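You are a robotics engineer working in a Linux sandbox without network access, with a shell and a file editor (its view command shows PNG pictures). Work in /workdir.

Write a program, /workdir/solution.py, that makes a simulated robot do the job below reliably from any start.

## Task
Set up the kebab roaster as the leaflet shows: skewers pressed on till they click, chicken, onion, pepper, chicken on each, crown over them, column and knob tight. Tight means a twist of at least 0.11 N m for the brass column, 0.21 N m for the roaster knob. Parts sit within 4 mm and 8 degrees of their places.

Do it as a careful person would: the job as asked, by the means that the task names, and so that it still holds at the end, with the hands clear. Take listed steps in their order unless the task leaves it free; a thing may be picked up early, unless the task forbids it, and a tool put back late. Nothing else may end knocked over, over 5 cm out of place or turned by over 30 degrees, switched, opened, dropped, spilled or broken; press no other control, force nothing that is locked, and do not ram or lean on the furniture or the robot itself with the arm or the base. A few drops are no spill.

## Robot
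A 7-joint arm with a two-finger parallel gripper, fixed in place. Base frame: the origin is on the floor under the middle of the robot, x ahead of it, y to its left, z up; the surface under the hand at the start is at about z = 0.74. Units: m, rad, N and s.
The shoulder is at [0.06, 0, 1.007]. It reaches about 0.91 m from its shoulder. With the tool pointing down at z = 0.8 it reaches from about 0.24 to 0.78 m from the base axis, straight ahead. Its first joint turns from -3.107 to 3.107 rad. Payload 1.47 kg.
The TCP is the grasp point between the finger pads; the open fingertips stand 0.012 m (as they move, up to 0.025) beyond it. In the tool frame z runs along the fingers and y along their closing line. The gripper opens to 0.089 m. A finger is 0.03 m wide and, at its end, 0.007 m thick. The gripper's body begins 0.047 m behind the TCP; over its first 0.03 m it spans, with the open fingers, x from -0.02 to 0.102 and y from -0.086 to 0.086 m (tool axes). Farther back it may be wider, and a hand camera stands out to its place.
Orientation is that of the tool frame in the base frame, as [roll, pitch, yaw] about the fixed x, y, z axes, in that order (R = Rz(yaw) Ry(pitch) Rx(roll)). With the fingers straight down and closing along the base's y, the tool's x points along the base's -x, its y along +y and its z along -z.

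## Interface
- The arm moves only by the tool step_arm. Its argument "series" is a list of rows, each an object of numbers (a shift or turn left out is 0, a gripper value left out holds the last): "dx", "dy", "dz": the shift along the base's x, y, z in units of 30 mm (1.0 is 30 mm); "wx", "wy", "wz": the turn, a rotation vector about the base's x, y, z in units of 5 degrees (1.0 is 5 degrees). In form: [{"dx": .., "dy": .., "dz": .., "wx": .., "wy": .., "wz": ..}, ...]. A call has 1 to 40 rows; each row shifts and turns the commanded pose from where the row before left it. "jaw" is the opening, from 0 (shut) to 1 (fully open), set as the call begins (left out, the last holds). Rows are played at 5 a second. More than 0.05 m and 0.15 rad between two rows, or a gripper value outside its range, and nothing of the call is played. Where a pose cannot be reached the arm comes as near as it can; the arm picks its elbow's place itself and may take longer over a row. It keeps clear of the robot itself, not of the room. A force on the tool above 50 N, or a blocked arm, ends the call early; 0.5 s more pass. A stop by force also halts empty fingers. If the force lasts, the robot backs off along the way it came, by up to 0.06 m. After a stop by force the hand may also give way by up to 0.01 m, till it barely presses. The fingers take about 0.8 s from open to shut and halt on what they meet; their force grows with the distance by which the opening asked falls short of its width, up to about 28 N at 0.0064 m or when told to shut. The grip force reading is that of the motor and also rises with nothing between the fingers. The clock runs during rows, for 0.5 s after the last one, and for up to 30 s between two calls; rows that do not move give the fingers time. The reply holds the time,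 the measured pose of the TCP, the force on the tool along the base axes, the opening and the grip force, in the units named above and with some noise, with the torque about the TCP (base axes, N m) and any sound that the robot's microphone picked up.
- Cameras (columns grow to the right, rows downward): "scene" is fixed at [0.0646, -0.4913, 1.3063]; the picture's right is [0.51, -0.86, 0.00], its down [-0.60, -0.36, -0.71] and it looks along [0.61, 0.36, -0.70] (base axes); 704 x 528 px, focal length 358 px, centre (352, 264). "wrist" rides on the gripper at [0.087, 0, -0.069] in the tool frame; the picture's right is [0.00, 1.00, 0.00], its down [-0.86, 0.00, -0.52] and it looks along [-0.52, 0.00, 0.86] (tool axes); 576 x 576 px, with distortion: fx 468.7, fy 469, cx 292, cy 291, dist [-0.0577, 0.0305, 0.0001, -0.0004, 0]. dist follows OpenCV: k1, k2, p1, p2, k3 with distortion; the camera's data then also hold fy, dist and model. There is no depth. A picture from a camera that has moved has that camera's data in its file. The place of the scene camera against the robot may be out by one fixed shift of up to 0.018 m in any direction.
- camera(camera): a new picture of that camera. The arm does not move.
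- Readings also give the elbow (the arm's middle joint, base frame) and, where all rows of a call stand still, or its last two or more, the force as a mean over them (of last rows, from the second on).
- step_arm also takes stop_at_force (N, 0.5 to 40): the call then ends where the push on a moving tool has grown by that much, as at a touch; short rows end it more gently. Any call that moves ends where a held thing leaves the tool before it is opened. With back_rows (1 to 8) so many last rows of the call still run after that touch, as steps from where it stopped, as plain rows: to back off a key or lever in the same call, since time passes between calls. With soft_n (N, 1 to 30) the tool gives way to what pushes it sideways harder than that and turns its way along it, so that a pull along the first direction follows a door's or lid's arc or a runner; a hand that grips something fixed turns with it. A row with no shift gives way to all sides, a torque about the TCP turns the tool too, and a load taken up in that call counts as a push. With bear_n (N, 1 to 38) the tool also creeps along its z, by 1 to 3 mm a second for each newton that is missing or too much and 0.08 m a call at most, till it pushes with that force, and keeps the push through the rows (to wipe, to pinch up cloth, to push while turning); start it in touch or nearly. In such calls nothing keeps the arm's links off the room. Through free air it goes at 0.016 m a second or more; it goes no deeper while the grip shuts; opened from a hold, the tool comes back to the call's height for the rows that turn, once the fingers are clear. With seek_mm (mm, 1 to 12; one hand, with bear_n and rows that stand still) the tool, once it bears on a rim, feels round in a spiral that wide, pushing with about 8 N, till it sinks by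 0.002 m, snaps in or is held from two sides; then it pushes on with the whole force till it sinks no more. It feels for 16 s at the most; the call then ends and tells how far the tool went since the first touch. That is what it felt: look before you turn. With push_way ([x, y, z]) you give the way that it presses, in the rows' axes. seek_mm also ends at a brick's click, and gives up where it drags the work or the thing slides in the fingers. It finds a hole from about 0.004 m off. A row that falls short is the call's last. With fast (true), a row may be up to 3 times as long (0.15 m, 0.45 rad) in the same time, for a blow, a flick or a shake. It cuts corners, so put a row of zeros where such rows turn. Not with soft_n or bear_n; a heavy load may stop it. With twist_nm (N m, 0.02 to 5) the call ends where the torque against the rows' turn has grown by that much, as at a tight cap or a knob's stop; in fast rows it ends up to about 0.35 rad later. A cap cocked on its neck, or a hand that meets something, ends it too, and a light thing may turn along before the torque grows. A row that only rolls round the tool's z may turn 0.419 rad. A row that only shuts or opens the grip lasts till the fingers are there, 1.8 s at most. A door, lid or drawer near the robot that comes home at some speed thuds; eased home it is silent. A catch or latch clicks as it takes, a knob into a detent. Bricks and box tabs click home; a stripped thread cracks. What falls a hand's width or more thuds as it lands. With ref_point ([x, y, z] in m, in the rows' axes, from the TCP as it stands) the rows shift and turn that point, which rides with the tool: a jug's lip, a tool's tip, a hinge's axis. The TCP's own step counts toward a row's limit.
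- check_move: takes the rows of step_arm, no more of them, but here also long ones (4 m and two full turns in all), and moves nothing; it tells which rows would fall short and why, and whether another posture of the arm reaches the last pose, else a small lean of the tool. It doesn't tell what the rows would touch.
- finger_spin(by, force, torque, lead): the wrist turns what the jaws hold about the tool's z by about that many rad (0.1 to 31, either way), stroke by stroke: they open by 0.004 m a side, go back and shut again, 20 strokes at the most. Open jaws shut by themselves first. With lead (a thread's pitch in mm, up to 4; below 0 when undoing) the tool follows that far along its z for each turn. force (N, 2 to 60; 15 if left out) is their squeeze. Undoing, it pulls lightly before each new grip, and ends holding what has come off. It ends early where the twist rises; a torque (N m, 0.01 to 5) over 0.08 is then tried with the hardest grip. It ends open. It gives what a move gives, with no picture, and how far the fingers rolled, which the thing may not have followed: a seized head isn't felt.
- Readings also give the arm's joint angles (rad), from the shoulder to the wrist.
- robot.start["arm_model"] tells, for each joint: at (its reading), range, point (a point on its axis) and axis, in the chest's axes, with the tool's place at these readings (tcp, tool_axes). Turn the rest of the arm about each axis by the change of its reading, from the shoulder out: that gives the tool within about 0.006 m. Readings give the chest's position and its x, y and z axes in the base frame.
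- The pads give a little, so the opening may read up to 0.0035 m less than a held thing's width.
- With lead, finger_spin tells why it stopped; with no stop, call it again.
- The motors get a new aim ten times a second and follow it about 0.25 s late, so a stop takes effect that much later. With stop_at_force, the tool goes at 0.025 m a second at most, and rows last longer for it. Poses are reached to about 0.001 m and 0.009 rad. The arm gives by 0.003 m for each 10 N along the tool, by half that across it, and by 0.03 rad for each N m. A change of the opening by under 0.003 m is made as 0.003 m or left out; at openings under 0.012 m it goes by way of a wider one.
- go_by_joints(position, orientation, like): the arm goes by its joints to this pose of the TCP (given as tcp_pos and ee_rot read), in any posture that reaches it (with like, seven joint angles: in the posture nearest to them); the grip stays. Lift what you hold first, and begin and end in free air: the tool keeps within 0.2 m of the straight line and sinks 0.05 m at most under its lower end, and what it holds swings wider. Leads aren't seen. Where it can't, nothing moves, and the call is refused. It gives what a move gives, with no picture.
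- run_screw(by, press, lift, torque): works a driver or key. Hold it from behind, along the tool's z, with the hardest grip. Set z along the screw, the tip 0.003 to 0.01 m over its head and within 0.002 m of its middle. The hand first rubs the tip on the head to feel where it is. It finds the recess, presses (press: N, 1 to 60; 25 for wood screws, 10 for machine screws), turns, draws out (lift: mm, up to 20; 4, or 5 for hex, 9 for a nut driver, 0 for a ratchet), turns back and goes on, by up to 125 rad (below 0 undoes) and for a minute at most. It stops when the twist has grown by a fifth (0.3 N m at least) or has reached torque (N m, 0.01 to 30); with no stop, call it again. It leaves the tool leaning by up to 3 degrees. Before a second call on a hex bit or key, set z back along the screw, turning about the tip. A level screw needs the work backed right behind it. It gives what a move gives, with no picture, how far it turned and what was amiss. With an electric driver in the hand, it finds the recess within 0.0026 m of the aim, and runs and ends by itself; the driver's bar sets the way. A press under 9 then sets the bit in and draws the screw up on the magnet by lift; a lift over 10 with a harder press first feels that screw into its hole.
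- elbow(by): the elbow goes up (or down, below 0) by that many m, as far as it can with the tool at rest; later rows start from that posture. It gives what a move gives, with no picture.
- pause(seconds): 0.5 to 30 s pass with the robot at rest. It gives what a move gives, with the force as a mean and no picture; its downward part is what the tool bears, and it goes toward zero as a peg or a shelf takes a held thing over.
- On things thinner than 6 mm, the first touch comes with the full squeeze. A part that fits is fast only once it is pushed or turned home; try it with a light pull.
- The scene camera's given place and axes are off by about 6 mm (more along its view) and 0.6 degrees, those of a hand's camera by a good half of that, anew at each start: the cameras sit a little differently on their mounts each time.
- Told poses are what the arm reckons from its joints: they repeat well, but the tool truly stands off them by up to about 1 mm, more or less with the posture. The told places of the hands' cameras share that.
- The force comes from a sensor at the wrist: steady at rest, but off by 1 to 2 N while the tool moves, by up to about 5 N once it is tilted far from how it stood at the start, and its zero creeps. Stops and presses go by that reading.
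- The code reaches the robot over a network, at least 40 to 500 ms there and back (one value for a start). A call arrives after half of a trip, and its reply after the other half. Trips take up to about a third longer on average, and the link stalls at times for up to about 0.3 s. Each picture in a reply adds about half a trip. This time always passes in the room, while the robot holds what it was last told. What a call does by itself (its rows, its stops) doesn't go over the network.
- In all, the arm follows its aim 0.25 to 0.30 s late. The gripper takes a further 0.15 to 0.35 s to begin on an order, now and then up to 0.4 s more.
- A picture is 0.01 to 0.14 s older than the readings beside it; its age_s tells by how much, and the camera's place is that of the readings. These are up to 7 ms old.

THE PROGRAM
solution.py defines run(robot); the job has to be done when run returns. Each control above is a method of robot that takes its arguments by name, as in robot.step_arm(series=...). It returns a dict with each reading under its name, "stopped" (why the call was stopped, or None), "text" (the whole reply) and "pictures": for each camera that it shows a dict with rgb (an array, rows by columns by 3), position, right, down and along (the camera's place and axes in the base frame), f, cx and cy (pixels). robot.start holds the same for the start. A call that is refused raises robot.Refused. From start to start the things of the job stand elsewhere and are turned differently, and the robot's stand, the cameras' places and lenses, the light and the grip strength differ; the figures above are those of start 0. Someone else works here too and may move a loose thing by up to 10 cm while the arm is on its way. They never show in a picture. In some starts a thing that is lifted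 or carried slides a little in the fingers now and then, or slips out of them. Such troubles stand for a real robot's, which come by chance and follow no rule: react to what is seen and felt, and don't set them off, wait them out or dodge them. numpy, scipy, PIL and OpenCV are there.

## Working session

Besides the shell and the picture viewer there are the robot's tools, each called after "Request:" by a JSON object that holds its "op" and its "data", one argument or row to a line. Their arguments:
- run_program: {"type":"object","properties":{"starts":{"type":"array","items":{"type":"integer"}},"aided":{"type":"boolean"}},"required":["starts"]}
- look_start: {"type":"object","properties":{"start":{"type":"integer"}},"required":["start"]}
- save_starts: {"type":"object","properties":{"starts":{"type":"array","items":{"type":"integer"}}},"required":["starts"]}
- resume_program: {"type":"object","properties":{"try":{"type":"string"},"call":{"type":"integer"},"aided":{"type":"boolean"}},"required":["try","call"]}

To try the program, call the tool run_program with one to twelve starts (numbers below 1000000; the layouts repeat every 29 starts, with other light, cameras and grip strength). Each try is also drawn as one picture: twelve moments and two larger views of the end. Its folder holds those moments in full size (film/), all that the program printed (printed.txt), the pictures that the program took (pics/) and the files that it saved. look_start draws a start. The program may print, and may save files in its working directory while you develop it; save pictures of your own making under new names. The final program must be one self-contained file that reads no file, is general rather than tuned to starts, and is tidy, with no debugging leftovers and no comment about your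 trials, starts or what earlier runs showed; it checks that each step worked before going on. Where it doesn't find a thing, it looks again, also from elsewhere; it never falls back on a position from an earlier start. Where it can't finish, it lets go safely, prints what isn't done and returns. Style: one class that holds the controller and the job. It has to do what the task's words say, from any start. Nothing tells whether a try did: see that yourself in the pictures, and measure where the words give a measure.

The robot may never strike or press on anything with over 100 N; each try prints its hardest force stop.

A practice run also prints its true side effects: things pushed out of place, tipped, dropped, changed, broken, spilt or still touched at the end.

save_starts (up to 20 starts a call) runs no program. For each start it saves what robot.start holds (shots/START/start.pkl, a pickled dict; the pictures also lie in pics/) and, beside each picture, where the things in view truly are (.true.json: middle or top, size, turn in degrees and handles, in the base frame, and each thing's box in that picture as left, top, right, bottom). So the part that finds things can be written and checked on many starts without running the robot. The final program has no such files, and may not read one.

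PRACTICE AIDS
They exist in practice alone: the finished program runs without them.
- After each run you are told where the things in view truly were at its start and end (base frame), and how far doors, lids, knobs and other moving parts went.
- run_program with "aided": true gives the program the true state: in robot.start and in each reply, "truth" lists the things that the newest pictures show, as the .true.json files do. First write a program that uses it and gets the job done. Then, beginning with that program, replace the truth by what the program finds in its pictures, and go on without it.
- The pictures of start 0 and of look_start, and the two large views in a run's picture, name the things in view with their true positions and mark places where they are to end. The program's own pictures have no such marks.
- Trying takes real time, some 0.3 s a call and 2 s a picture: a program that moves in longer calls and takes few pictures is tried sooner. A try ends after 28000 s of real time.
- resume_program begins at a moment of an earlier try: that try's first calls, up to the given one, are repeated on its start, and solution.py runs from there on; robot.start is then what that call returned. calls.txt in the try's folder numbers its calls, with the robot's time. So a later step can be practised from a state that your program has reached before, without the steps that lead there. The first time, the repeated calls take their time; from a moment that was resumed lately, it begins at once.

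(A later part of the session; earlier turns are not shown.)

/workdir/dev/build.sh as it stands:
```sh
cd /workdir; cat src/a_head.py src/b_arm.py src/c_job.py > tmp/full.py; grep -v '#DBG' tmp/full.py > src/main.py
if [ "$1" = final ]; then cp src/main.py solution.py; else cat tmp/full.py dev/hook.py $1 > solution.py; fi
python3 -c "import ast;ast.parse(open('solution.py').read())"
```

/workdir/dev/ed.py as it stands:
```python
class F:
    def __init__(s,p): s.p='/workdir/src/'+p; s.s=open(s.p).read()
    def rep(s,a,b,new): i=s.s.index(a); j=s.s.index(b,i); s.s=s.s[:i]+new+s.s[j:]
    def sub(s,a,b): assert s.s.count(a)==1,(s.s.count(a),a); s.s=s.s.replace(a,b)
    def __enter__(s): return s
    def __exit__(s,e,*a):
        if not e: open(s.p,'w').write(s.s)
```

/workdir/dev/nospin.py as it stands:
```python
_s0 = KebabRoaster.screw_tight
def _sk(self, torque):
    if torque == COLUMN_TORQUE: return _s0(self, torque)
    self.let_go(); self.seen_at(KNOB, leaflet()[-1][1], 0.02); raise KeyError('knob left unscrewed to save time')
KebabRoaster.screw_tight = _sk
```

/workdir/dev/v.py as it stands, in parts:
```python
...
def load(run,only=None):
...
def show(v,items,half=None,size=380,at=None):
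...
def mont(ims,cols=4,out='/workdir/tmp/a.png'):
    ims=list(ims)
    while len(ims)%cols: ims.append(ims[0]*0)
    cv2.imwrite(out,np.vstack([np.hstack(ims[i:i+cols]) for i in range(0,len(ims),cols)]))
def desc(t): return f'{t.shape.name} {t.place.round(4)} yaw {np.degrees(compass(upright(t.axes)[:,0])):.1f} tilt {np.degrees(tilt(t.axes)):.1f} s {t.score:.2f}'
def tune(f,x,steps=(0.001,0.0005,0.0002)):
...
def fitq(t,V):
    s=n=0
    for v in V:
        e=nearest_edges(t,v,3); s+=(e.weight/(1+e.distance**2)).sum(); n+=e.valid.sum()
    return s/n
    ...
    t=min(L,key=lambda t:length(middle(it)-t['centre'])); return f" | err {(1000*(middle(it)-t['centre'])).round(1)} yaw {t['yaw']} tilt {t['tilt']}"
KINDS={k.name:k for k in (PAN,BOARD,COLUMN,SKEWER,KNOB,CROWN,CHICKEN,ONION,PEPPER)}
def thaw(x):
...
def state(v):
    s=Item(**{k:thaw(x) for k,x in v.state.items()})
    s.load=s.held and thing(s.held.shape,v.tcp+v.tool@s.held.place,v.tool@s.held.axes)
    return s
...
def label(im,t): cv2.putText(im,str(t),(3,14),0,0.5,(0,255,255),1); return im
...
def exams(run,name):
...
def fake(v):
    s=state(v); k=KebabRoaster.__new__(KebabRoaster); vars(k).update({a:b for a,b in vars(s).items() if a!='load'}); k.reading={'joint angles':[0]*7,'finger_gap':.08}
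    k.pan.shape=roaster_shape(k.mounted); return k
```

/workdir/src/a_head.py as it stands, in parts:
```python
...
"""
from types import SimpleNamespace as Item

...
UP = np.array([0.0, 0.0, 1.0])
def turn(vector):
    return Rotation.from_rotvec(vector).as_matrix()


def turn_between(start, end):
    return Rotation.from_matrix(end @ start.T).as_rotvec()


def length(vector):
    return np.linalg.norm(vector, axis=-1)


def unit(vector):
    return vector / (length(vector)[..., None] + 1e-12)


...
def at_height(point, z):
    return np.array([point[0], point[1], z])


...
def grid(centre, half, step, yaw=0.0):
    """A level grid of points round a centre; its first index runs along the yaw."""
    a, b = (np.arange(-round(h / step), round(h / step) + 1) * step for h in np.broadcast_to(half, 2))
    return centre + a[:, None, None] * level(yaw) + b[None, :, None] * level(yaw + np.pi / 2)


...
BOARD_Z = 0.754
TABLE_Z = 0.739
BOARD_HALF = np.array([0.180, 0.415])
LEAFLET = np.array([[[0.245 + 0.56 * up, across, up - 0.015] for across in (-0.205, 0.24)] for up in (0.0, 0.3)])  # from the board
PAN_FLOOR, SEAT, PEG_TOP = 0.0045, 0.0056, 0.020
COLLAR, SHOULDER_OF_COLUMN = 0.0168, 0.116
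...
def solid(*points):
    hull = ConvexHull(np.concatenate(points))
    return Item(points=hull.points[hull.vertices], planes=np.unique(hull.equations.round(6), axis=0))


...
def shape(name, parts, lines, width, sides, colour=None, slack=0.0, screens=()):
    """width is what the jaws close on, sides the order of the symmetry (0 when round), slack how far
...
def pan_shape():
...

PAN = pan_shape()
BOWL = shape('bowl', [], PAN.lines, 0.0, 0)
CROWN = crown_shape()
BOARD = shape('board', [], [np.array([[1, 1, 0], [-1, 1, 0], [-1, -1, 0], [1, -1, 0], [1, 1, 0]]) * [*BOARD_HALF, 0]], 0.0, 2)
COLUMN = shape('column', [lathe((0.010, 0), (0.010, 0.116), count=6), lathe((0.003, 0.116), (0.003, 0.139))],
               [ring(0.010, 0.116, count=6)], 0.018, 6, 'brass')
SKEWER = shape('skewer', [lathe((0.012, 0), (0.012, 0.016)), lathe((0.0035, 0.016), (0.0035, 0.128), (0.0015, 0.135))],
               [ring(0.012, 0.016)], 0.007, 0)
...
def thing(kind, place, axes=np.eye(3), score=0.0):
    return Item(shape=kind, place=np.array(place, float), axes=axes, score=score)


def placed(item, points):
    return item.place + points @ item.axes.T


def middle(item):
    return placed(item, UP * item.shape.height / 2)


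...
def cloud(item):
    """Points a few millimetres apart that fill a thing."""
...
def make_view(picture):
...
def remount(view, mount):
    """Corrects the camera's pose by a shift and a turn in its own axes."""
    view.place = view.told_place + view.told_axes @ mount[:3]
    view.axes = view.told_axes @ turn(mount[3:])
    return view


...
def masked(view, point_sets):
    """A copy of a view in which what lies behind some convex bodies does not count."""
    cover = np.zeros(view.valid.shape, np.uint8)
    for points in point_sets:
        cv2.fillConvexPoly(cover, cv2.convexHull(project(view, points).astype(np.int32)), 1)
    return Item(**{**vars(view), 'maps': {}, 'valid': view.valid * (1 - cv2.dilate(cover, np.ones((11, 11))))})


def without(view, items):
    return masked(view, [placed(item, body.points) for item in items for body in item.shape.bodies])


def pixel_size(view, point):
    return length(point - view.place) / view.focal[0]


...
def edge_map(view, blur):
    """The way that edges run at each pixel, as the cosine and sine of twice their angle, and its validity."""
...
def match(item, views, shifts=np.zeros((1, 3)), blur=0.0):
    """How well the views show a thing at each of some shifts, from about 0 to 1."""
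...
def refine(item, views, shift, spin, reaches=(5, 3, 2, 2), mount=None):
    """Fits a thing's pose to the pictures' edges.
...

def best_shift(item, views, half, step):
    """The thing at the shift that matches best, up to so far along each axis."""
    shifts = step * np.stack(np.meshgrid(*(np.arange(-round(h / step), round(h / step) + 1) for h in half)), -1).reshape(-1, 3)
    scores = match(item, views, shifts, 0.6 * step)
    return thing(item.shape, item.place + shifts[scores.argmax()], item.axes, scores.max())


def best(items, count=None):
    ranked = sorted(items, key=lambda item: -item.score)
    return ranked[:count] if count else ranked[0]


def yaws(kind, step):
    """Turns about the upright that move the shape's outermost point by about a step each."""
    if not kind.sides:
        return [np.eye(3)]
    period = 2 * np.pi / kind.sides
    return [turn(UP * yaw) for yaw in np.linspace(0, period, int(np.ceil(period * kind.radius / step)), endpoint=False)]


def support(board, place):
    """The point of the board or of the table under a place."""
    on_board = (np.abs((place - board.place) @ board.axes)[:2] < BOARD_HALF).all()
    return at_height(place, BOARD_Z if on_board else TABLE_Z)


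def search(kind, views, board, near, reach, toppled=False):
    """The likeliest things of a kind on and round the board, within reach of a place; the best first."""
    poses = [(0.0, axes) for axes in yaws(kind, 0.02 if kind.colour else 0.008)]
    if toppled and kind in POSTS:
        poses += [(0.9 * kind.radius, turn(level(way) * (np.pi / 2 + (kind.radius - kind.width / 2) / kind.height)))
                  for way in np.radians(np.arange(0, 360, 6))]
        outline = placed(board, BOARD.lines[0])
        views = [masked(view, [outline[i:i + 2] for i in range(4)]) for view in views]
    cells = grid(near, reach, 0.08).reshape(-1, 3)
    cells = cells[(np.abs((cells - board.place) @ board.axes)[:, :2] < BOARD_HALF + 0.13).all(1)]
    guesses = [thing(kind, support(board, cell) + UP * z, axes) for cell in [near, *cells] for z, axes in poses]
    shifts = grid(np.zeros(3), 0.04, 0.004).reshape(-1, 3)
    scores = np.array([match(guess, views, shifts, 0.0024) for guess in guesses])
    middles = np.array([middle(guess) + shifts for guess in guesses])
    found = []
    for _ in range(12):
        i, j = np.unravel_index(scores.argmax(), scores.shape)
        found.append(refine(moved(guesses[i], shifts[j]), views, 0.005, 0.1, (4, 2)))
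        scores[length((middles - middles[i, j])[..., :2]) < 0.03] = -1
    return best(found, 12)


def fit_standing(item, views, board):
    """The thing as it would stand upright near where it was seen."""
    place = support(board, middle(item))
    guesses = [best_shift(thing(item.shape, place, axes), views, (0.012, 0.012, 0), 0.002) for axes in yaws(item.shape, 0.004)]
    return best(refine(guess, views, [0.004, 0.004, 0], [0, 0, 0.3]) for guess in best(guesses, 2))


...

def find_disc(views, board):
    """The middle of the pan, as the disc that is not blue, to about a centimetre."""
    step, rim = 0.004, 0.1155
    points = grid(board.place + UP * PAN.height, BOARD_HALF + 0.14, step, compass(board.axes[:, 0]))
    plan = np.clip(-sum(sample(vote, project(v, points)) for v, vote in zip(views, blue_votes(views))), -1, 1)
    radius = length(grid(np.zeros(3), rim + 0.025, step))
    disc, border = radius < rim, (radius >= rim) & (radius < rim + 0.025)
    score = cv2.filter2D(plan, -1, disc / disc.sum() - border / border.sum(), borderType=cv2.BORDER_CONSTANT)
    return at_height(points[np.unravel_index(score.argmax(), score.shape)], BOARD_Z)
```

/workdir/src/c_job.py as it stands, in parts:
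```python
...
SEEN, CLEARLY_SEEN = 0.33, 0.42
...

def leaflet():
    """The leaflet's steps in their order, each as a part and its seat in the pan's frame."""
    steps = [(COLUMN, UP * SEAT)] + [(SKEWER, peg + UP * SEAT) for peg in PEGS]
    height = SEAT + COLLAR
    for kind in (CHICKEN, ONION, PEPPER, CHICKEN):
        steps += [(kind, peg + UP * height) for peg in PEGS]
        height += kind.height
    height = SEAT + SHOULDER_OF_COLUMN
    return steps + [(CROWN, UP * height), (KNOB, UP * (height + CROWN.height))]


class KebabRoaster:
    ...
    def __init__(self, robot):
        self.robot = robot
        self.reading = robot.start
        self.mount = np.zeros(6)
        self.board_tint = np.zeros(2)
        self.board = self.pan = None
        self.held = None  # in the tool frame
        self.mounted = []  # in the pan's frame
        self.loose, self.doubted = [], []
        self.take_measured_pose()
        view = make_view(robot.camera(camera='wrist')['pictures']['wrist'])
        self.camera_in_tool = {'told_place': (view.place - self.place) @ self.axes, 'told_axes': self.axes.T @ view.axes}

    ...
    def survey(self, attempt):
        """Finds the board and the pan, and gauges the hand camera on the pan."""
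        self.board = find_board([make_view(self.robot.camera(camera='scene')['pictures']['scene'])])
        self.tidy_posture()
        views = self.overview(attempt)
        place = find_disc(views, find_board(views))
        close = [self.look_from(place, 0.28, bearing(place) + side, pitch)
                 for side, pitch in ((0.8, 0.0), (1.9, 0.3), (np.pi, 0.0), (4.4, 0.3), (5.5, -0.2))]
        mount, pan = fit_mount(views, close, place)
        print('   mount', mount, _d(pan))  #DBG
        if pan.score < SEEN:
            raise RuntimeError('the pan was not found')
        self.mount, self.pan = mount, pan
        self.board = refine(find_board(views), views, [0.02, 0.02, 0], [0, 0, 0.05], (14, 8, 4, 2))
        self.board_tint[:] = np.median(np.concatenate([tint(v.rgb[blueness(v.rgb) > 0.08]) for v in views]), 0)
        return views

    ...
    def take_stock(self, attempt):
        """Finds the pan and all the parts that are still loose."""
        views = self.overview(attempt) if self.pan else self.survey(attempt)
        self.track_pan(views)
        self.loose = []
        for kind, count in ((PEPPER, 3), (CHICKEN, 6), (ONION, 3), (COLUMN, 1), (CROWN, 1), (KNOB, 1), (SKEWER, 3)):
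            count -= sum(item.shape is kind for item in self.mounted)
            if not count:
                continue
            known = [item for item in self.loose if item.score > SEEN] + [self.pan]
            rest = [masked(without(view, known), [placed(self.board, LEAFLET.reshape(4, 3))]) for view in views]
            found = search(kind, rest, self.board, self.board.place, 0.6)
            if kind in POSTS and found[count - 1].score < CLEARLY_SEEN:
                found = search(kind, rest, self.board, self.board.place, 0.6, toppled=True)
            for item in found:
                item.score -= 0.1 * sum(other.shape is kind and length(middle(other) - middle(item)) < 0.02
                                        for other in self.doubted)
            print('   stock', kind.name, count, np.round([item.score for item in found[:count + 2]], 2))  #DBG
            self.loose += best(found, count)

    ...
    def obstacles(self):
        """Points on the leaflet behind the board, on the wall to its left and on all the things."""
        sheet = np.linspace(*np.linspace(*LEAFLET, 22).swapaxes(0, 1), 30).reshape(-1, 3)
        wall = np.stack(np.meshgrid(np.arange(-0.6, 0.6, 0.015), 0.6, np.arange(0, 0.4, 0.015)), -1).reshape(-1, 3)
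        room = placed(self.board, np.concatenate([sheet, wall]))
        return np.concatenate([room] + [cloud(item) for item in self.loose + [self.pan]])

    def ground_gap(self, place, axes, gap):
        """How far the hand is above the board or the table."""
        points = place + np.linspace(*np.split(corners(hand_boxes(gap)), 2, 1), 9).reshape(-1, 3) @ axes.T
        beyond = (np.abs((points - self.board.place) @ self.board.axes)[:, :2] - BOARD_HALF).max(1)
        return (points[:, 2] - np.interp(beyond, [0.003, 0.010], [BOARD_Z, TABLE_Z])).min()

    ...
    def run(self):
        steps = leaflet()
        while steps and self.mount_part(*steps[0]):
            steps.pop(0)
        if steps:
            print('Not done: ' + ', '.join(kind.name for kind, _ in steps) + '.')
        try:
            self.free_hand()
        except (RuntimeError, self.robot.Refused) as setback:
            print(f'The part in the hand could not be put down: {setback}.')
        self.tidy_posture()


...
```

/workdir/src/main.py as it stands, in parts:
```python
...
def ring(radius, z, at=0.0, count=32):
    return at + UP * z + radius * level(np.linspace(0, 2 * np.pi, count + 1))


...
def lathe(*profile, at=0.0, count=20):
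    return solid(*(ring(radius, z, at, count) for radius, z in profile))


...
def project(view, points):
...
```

View /workdir/tmp/a.png

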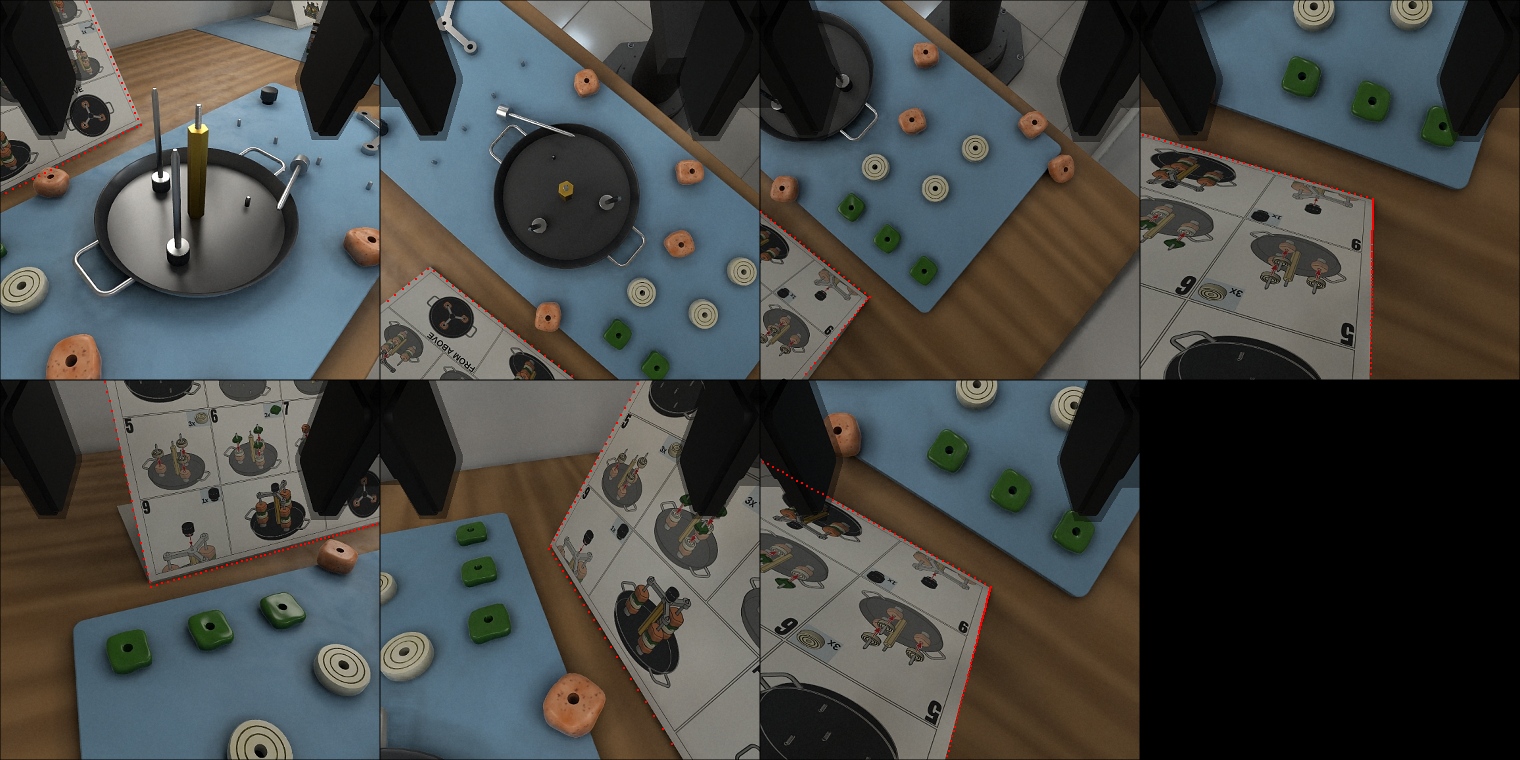

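```bash
cd /workdir/dev; cat > e.py <<'E'
from ed import F
with F('a_head.py') as f:
    f.rep("LEAFLET = np.array","PAN_FLOOR, SEAT,","")
    f.sub("PAN = pan_shape()",'''def leaflet_shape():
    outline = np.array([[0, 1, 0], [0, -1, 0], [1, -1, 1], [1, 1, 1], [0, 1, 0]]) * [0.152, 0.21, 0.265]
    kind = shape('leaflet', [], [outline], 0.0, 1, screens=[solid(outline, outline * [1, 1, 0])])
    kind.cloud = np.linspace(np.linspace(outline[0], outline[1], 30), np.linspace(outline[3], outline[2], 30), 22).reshape(-1, 3)
    return kind


LEAFLET = leaflet_shape()
PAN = pan_shape()''')
    f.sub("def find_disc(",'''def find_leaflet(views, board):
    """The leaflet, which stands behind the board."""
    guesses = [thing(LEAFLET, place, turn(UP * yaw) @ board.axes) for yaw in np.arange(-8, 9) * 0.03
               for place in placed(board, np.array([[0.25, side, TABLE_Z - BOARD_Z] for side in np.arange(-4, 5) * 0.06]))]
    guesses = best((best_shift(guess, views, (0.048, 0.048, 0), 0.006) for guess in guesses), 6)
    return best(refine(guess, views, [0.01, 0.01, 0], [0, 0, 0.05]) for guess in guesses)


def find_disc(''')
with F('c_job.py') as f:
    f.sub("rest = [masked(without(view, known), [placed(self.board, LEAFLET.reshape(4, 3))]) for view in views]","rest = [without(view, known) for view in views]")
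    f.sub("if item.score > SEEN] + [self.pan]","if item.score > SEEN] + [self.pan, self.leaflet]")
    f.rep('        """Points on the leaflet behind',"    def ground_gap",'''        """Points on all the things, and on the wall to the left of the board."""
        wall = np.stack(np.meshgrid(np.arange(-0.6, 0.6, 0.015), 0.6, np.arange(0, 0.4, 0.015)), -1).reshape(-1, 3)
        return np.concatenate([placed(self.board, wall)] + [cloud(item) for item in self.loose + [self.pan, self.leaflet]])

''')
    f.sub("self.board = self.pan = None","self.board = self.leaflet = self.pan = None")
    f.sub("        self.board_tint[:] =","        self.leaflet = find_leaflet(views + close, self.board)\n        self.board_tint[:] =")
    f.sub("def leaflet():","def recipe():"); f.sub("steps = leaflet()","steps = recipe()")
E
python3 e.py; sed -i 's/leaflet()/recipe()/' nospin.py sc_*.py; sed -i 's/(PAN,BOARD,COLUMN/(LEAFLET,PAN,BOARD,COLUMN/' v.py; sh build.sh; cat > t.py <<'E'
from v import *
ims=[]
for s in (146,147,148,152,153,154,155,156,157,158,159,160):
    run=f'015_start{s}'; V=load(run,range(0,30)); st=state(V[-1]); W=[remount(v,V[-1].mount) for v in V[:8]]
    t=time.time(); L=find_leaflet(W,st.board); print(s,(L.place-st.board.place)@st.board.axes,turn_between(st.board.axes,L.axes)[2].round(2),round(L.score,2),round(time.time()-t,1))
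    f=sorted(glob.glob(f'/workdir/runs/{run}/pics/*scene.png'))[-1]; d=json.load(open(f[:-3]+'json')); d['rgb']=cv2.imread(f)[:,:,::-1]
    ims.append(show(make_view(d),[L],.33,250))
mont(ims,6)
E
python3 t.py
```

```text
146 [ 0.225   0.0898 -0.015 ] -0.08 0.49 4.8
147 [ 0.2744  0.0012 -0.015 ] -0.0 0.48 4.8
148 [ 0.1911 -0.1326 -0.015 ] 0.0 0.19 4.4
152 [ 0.2539  0.0764 -0.015 ] -0.05 0.48 3.8
153 [ 0.2403  0.035  -0.015 ] -0.03 0.62 4.2
154 [ 0.2364  0.1177 -0.015 ] 0.06 0.55 4.3
155 [ 0.2447 -0.0356 -0.015 ] -0.16 0.46 4.0
156 [ 0.2821  0.0212 -0.015 ] 0.18 0.33 4.2
157 [ 0.2417  0.0083 -0.015 ] -0.15 0.48 4.2
158 [ 0.2398 -0.0761 -0.015 ] -0.08 0.47 4.0
159 [ 0.2529 -0.0635 -0.015 ] 0.06 0.57 3.8
160 [ 0.1898 -0.072  -0.015 ] 0.0 0.22 4.0
```

View /workdir/tmp/a.png

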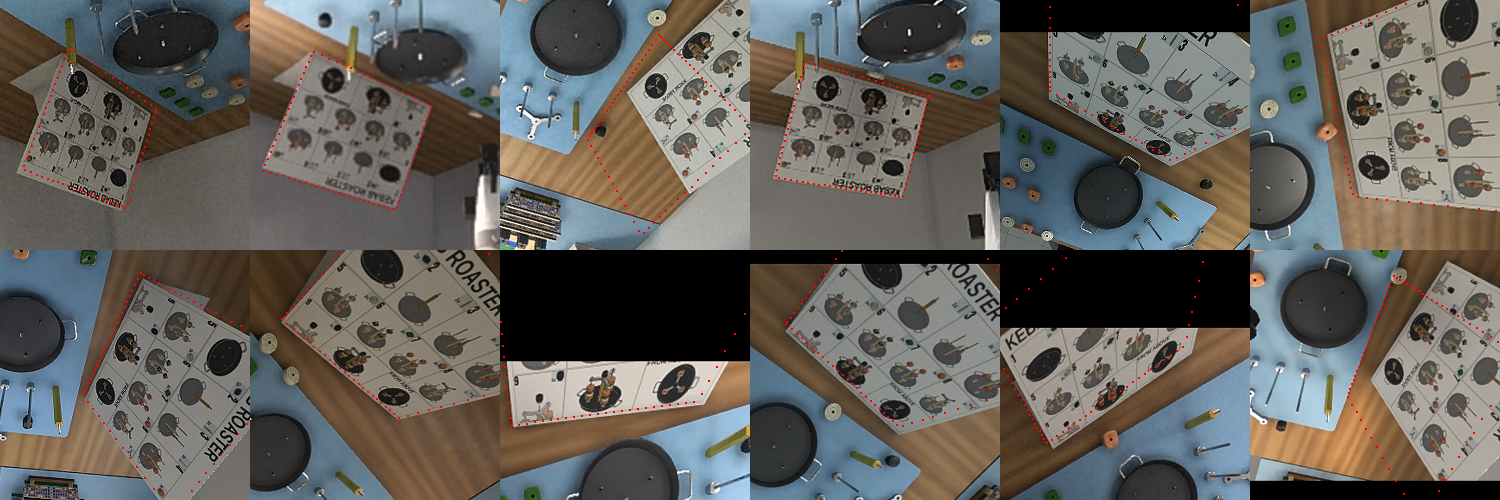

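```bash
cd /workdir/dev; cat > e.py <<'E'
from ed import F
with F('a_head.py') as f:
    f.sub('''    """The leaflet, which stands behind the board."""
''','''    """The leaflet, which stands behind the board."""
    views = [without(view, [board]) for view in views]
''')
    f.rep("BOARD = shape(","COLUMN = shape(","BOARD = board_shape()\n")
    f.sub("def leaflet_shape():",'''def board_shape():
    outline = np.array([[1, 1, 0], [-1, 1, 0], [-1, -1, 0], [1, -1, 0], [1, 1, 0]]) * [*BOARD_HALF, 0]
    return shape('board', [], [outline], 0.0, 2, screens=[solid(outline, outline + UP * (TABLE_Z - BOARD_Z))])


def leaflet_shape():''')
E
python3 e.py; sh build.sh; python3 t.py; cat > t.py <<'E'
from v import *
run='015_start154'
for calls in ([131,133,135],[141,143,145],[127,129]):
    V=load(run,calls); k=fake(V[0]); L=find_leaflet(load(run,[133,135]),k.board)
    known=[i for i in k.loose if i.shape is not SKEWER]+[k.pan,L]
    for v in V:
        t=time.time(); F=search(SKEWER,[without(v,known)],k.board,k.board.place,.6,True)
        print(v.n,round(time.time()-t),[(round(f.score,2),round(1000*length(middle(f)[:2]-[.401,.332]))) for f in F[:6]])
E
python3 t.py | sed 's/np.float64//g'
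```

```text
146 [ 0.225   0.0898 -0.015 ] -0.08 0.49 4.4
147 [ 0.2744  0.0012 -0.015 ] -0.0 0.48 4.5
148 [ 0.272   0.0874 -0.015 ] -0.21 0.26 4.2
152 [ 0.2539  0.0764 -0.015 ] -0.05 0.48 3.9
153 [ 0.2403  0.035  -0.015 ] -0.03 0.62 4.8
154 [ 0.2364  0.1177 -0.015 ] 0.06 0.55 4.5
155 [ 0.2447 -0.0356 -0.015 ] -0.16 0.46 4.3
156 [ 0.2821  0.0212 -0.015 ] 0.18 0.33 4.2
157 [ 0.2417  0.0083 -0.015 ] -0.15 0.48 4.3
158 [ 0.2398 -0.0761 -0.015 ] -0.08 0.47 4.1
159 [ 0.2529 -0.0635 -0.015 ] 0.06 0.57 3.5
160 [ 0.2705  0.0238 -0.015 ] -0.17 0.39 4.4
131 9 [((0.34), 52), ((0.26), 212), ((0.26), 148), ((0.24), 37), ((0.24), 1), ((0.24), 174)]
133 11 [((0.4), 5), ((0.3), 80), ((0.3), 208), ((0.3), 120), ((0.3), 134), ((0.27), 147)]
135 8 [((0.3), 241), ((0.27), 425), ((0.26), 162), ((0.26), 610), ((0.25), 472), ((0.23), 459)]
141 8 [((0.27), 284), ((0.27), 273), ((0.26), 565), ((0.25), 166), ((0.21), 263), ((0.21), 434)]
143 9 [((0.45), 3), ((0.39), 56), ((0.28), 170), ((0.27), 105), ((0.27), 235), ((0.26), 77)]
145 8 [((0.3), 52), ((0.28), 251), ((0.27), 222), ((0.26), 4), ((0.25), 244), ((0.24), 243)]
127 8 [((0.24), 51), ((0.23), 115), ((0.22), 88), ((0.2), 4), ((0.17), 65), ((0.17), 49)]
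129 10 [((0.28), 53), ((0.27), 3), ((0.26), 188), ((0.26), 73), ((0.26), 45), ((0.23), 134)]
```

```bash
cd /workdir/dev; cat > e.py <<'E'
from ed import F
with F('a_head.py') as f:
    f.rep("def search(kind","    shifts = grid(np.zeros(3), 0.04",'''def beside(board, places):
    """How far places are beyond the board's edge."""
    return (np.abs((places - board.place) @ board.axes)[..., :2] - BOARD_HALF).max(-1)


def support(board, place):
    """The point of the board or of the table under a place."""
    return at_height(place, BOARD_Z if beside(board, place) < 0 else TABLE_Z)


def search(kind, views, board, near, reach):
    """The likeliest things of a kind that stand on and round the board, within reach of a place; the best first."""
    cells = grid(near, reach, 0.08).reshape(-1, 3)
    guesses = [thing(kind, support(board, cell), axes) for cell in [near, *cells[beside(board, cells) < 0.13]]
               for axes in yaws(kind, 0.02 if kind.colour else 0.008)]
''')
    f.rep("def support(board","def beside(","")
    f.sub("def fit_standing(",'''def straight_edges(view, least):
    """The lines of sight to the two ends of each straight edge of at least so many pixels."""
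    edges = np.uint8(length(edge_map(view, 0)[..., :2]) > 0.7)
    ends = cv2.HoughLinesP(edges, 1, np.pi / 360, int(0.7 * least), minLineLength=least, maxLineGap=4)
    if ends is None:
        return []
    lens = np.array([[view.focal[0], 0, view.centre[0]], [0, view.focal[1], view.centre[1]], [0, 0, 1]])
    sights = cv2.undistortPoints(ends.reshape(-1, 1, 2).astype(float), lens, view.dist).reshape(-1, 2, 2)
    return np.concatenate([sights, np.ones_like(sights[..., :1])], -1) @ view.axes.T


def search_fallen(kind, views, near, reach):
    """The likeliest posts that lie or lean along some straight edge, within reach of a place; the best first."""
    heights = BOARD_Z + np.array([-0.010, -0.002, 0.005, 0.012, 0.02, 0.028, 0.037, 0.048, 0.06, 0.075, 0.095, 0.12])
    slides, guesses = grid(np.zeros(3), (0.045, 0.6 * kind.width), 0.003).reshape(-1, 3), []
    for view in views:
        for sights in straight_edges(view, 0.04 / pixel_size(view, near)):
            across, along = unit(np.cross(*sights)), []
            starts, ends = (view.place + np.outer((heights - view.place[2]) / min(sight[2], -0.01), sight) for sight in sights)
            for a, b in product(starts, ends):
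                if length(b - a) < 0.15 and min(a[2], b[2]) < BOARD_Z + 0.04 and length((a + b) / 2 - near) < reach:
                    for axis in unit(np.array([b - a, a - b])):
                        guess = thing(kind, (a + b - kind.height * axis) / 2, np.stack([across, np.cross(axis, across), axis], 1))
                        along.append(best_of(guess, views, slides[:, :2] @ [axis, across], 0.0018))
            guesses += best(along, 2)
    return best((refine(guess, views, 0.006, 0.2, (6, 4, 3, 2)) for guess in best(guesses, 24)), 24)


def fit_standing(''')
    f.sub("from types import","from itertools import product\nfrom types import")
    f.rep("def best_shift(","def best(items",'''def best_of(item, views, shifts, blur):
    """The thing at the one of some shifts that matches best."""
    scores = match(item, views, shifts, blur)
    return thing(item.shape, item.place + shifts[scores.argmax()], item.axes, scores.max())


def best_shift(item, views, half, step):
    """The thing at the shift that matches best, up to so far along each axis."""
    shifts = step * np.stack(np.meshgrid(*(np.arange(-round(h / step), round(h / step) + 1) for h in half)), -1).reshape(-1, 3)
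    return best_of(item, views, shifts, 0.6 * step)


''')
E
python3 e.py; sh build.sh; cat > t.py <<'E'
from v import *
ims=[]
for run,K,true,C in (('015_start154',SKEWER,[.401,.332],([131,133,135],[141,143,145],[151,153,155],[127,129])),('015_start158',COLUMN,[.656,.238],([46,48,50],[52,54]))):
  for calls in C:
    V=load(run,calls); k=fake(V[0]); L=find_leaflet([remount(v,V[0].mount) for v in load(run,range(22))],k.board)
    known=[i for i in k.loose if i.shape is not K and i.score>SEEN]+[k.pan,L]
    W=[without(v,known) for v in V]
    t=time.time(); F=search_fallen(K,W,*((k.board.place,.6) if len(V)>2 else (np.array([*true,.76]),.08)))
    print(calls,[len(straight_edges(v,40)) for v in W],round(time.time()-t),[(round(f.score,2),round(1000*length(middle(f)[:2]-true))) for f in F[::3]],desc(F[0]))
    im=show(W[1],F[:1],size=576); im[(length(edge_map(W[1],0)[...,:2])>.7)[::-1,::-1]]=(0,255,0); ims.append(cv2.resize(im,(450,450),interpolation=cv2.INTER_AREA))
mont(ims,3)
E
python3 t.py | sed 's/np.float64//g'
```

```text
[131, 133, 135] [51, 46, 35] 49 [((0.4), 2), ((0.38), 2), ((0.38), 2), ((0.35), 3), ((0.34), 3), ((0.33), 3), ((0.31), 6), ((0.29), 9)] skewer [0.4589 0.3041 0.7631] yaw -118.0 tilt 78.2 s 0.40
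[141, 143, 145] [28, 46, 75] 51 [((0.37), 2), ((0.36), 2), ((0.35), 1), ((0.35), 4), ((0.34), 1), ((0.34), 515), ((0.33), 3), ((0.3), 301)] skewer [0.4628 0.3028 0.7699] yaw -115.4 tilt 98.7 s 0.37
[151, 153, 155] [40, 45, 49] 66 [((0.48), 491), ((0.48), 484), ((0.39), 538), ((0.38), 610), ((0.37), 415), ((0.37), 2), ((0.34), 220), ((0.31), 225)] skewer [ 0.7388 -0.0121  0.7591] yaw -77.7 tilt 97.5 s 0.48
[127, 129] [56, 32] 5 [((0.37), 2), ((0.36), 2), ((0.32), 2), ((0.29), 1), ((0.28), 4), ((0.26), 4), ((0.23), 6)] skewer [0.4597 0.3042 0.7642] yaw 64.6 tilt 80.2 s 0.37
[46, 48, 50] [44, 52, 60] 180 [((0.63), 2), ((0.63), 2), ((0.63), 2), ((0.62), 2), ((0.62), 2), ((0.62), 2), ((0.62), 2), ((0.57), 24)] column [0.7227 0.2593 0.7611] yaw -94.2 tilt 90.4 s 0.63
[52, 54] [44, 34] 30 [((0.67), 2), ((0.67), 2), ((0.66), 2), ((0.66), 2), ((0.66), 2), ((0.64), 1), ((0.64), 1), ((0.62), 2)] column [0.7222 0.2598 0.7621] yaw 46.7 tilt 90.0 s 0.67
```

View /workdir/tmp/a.png

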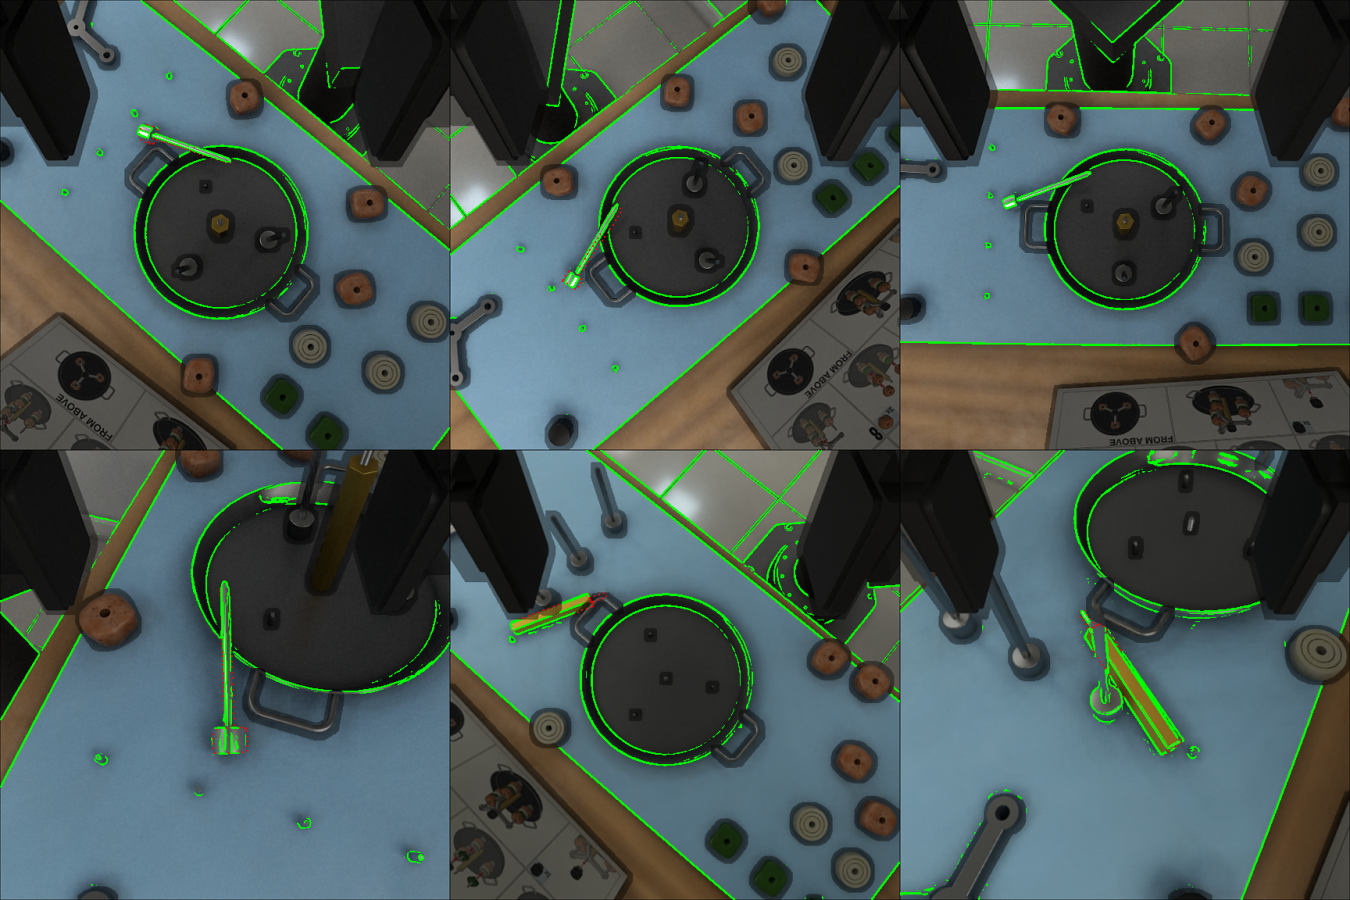

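```bash
cd /workdir/dev; cat > t.py <<'E'
from v import *
run='015_start154'; V=load(run,[127,129,125]); k=fake(V[0])
W=[without(v,[k.pan]) for v in V]
F=search_fallen(SKEWER,W[:2],np.array([.401,.332,.76]),.08)[0]
def mk(x):
    r0,r1,h,rr,ht,rt,H=x
    return shape('skewer', [lathe((r0, 0), (r1, h)), lathe((rr, h), (rr, ht), (rt, H))],[ring(r1, h)], 0.007, 0)
x=np.array([.012,.012,.016,.0035,.128,.0015,.135])
D=[[W,F]]
for calls,p,_ in exams(run,'skewer')[:2]+exams('015_start146','skewer')[:2]:
    U=load(run if len(D)<3 else '015_start146',calls); D.append([U,thing(SKEWER,p)])
for rnd in range(2):
    x,b=tune(lambda y:(lambda K:np.mean([fitq(thing(K,t.place,t.axes),U)*w for (U,t),w in zip(D,(3,1,1,1,1))]))(mk(y)),x,(0.001,0.0003)); print(x,b)
    for d in D: d[1]=refine(thing(mk(x),d[1].place,d[1].axes),d[0],.004,.05); print(desc(d[1]))
mont([show(v,[D[0][1]][:i],.075,480,at=middle(F)) for i in (0,1) for v in W],3)
E
python3 t.py | sed 's/np.float64//g'
```

```text
[0.0123 0.012  0.017  0.0035 0.128  0.0015 0.1346] 0.6694104834016084
skewer [0.4591 0.3018 0.7645] yaw -96.3 tilt 77.9 s 0.39
skewer [0.4722 0.2729 0.754 ] yaw -0.1 tilt 0.1 s 0.62
skewer [0.4201 0.2189 0.754 ] yaw 0.5 tilt 0.1 s 0.66
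skewer [ 0.383  -0.184   0.7538] yaw -1.1 tilt 0.1 s 0.64
skewer [ 0.4579 -0.1844  0.7541] yaw 1.1 tilt 0.1 s 0.65
[0.0123 0.012  0.017  0.0035 0.1283 0.0015 0.1349] 0.7101479497132585
skewer [0.4592 0.3018 0.7645] yaw -96.2 tilt 77.9 s 0.39
skewer [0.4722 0.2729 0.754 ] yaw -0.1 tilt 0.1 s 0.62
skewer [0.4201 0.2189 0.754 ] yaw 0.5 tilt 0.1 s 0.65
skewer [ 0.383  -0.184   0.7537] yaw -1.7 tilt 0.1 s 0.64
skewer [ 0.4579 -0.1843  0.754 ] yaw 1.3 tilt 0.1 s 0.65
```

View /workdir/tmp/a.png

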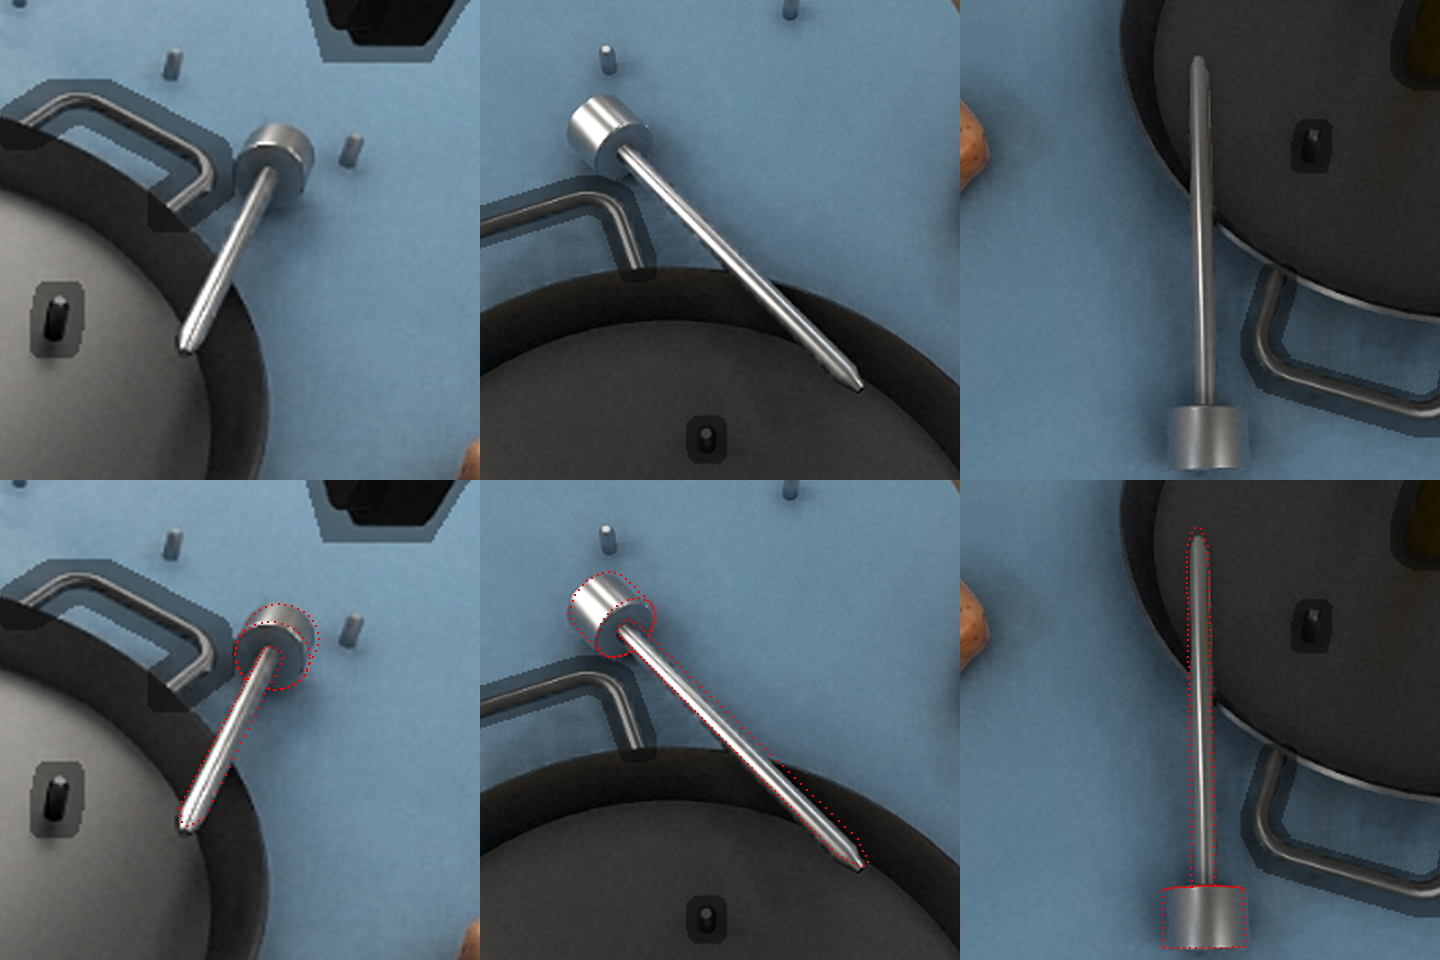

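```bash
cd /workdir/dev; cat > t.py <<'E'
from v import *
ims=[]
FOOT=shape('f',[lathe((0.012, 0), (0.012, 0.0168))],[ring(.012,.0168)],0,0,screens=SKEWER.parts[1:])
for run,K,true,C in (('015_start154',SKEWER,[.401,.332],([131,133,135],[141,143,145],[151,153,155],[127,129],[137,139],[147,149])),):
  for calls in C:
    V=load(run,calls); k=fake(V[0]); L=find_leaflet([remount(v,V[0].mount) for v in load(run,range(22))],k.board)
    known=[i for i in k.loose if i.shape is not K and i.score>SEEN]+[k.pan,L]
    W=[without(v,known) for v in V]
    t=time.time(); F=search_fallen(K,W,k.board.place,.6)
    F=best((refine(best_shift(f,W,(.004,.004,.004),.001),W,.002,.05,(3,2,2)) for f in F),24)
    print(calls,round(time.time()-t)); seen=[]
    for f in F:
        if any(length(middle(f)-p)<.02 for p in seen): continue
        seen.append(middle(f)); print('  ',round(f.score,2),round(match(thing(FOOT,f.place,f.axes),W,blur=.0006)[0],2),round(1000*length(middle(f)[:2]-true)),round(beside(k.board,middle(f)),3),desc(f))
        if len(seen)<4: ims.append(label(show(min(W,key=lambda v:length(project(v,middle(f))-288)),[f],.09,250),round(f.score,2)))
        if len(seen)>3: break
mont(ims,6)
E
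python3 t.py | sed 's/np.float64//g'
```

```text
[131, 133, 135] 59
   0.39 0.19 2 -0.133 skewer [0.4588 0.3041 0.7631] yaw -116.1 tilt 77.9 s 0.39
   0.38 0.23 3 -0.134 skewer [0.4631 0.3026 0.7723] yaw -113.3 tilt 104.1 s 0.38
   0.37 0.27 214 0.062 skewer [0.368  0.1821 0.7747] yaw -13.6 tilt 103.4 s 0.37
   0.36 0.13 600 0.065 skewer [-0.105   0.6306  0.7471] yaw -53.4 tilt 66.4 s 0.36
[141, 143, 145] 60
   0.38 0.14 2 -0.133 skewer [0.4589 0.3051 0.7635] yaw -102.4 tilt 78.0 s 0.38
   0.36 0.2 303 -0.02 skewer [0.5003 0.0241 0.8226] yaw 126.0 tilt 114.1 s 0.36
   0.35 0.17 5 -0.137 skewer [0.4605 0.3156 0.8207] yaw -95.5 tilt 110.1 s 0.35
   0.35 0.07 513 0.205 skewer [0.7298 0.0252 0.7872] yaw -140.3 tilt 71.0 s 0.35
[151, 153, 155] 69
   0.49 0.14 486 0.174 skewer [ 0.7366 -0.0076  0.7697] yaw -78.1 tilt 97.5 s 0.49
   0.41 0.27 528 0.063 skewer [-0.0435  0.5786  0.7595] yaw -49.8 tilt 73.5 s 0.41
   0.38 0.16 589 0.059 skewer [-0.0941  0.628   0.7601] yaw -53.7 tilt 66.4 s 0.38
   0.38 0.28 538 0.073 skewer [-0.0541  0.5763  0.7389] yaw -50.7 tilt 75.7 s 0.38
[127, 129] 16
   0.37 0.24 2 -0.134 skewer [0.4597 0.3044 0.7641] yaw -74.8 tilt 80.0 s 0.37
   0.28 0.12 10 -0.137 skewer [0.4709 0.2994 0.7982] yaw 60.9 tilt 93.9 s 0.28
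[137, 139] 10
   0.26 0.03 527 -0.008 skewer [0.1409 0.7841 0.8725] yaw -97.6 tilt 155.6 s 0.26
   0.26 0.05 526 0.002 skewer [0.1702 0.8727 0.7451] yaw -143.5 tilt 89.9 s 0.26
   0.25 0.29 541 -0.013 skewer [0.1401 0.7692 0.8361] yaw 1.8 tilt 127.2 s 0.25
   0.24 0.02 363 0.002 skewer [0.4059 0.6453 0.7449] yaw -124.0 tilt 89.9 s 0.24
[147, 149] 5
   0.28 0.01 368 0.004 skewer [0.4026 0.6506 0.7525] yaw -124.1 tilt 89.6 s 0.28
   0.27 0.07 548 -0.003 skewer [0.1977 0.8678 0.7512] yaw -66.2 tilt 90.1 s 0.27
   0.27 0.1 520 -0.033 skewer [0.2106 0.8561 0.7614] yaw 87.1 tilt 83.4 s 0.27
   0.22 -0.02 524 0.003 skewer [0.1742 0.8712 0.7536] yaw -143.9 tilt 90.2 s 0.22
```

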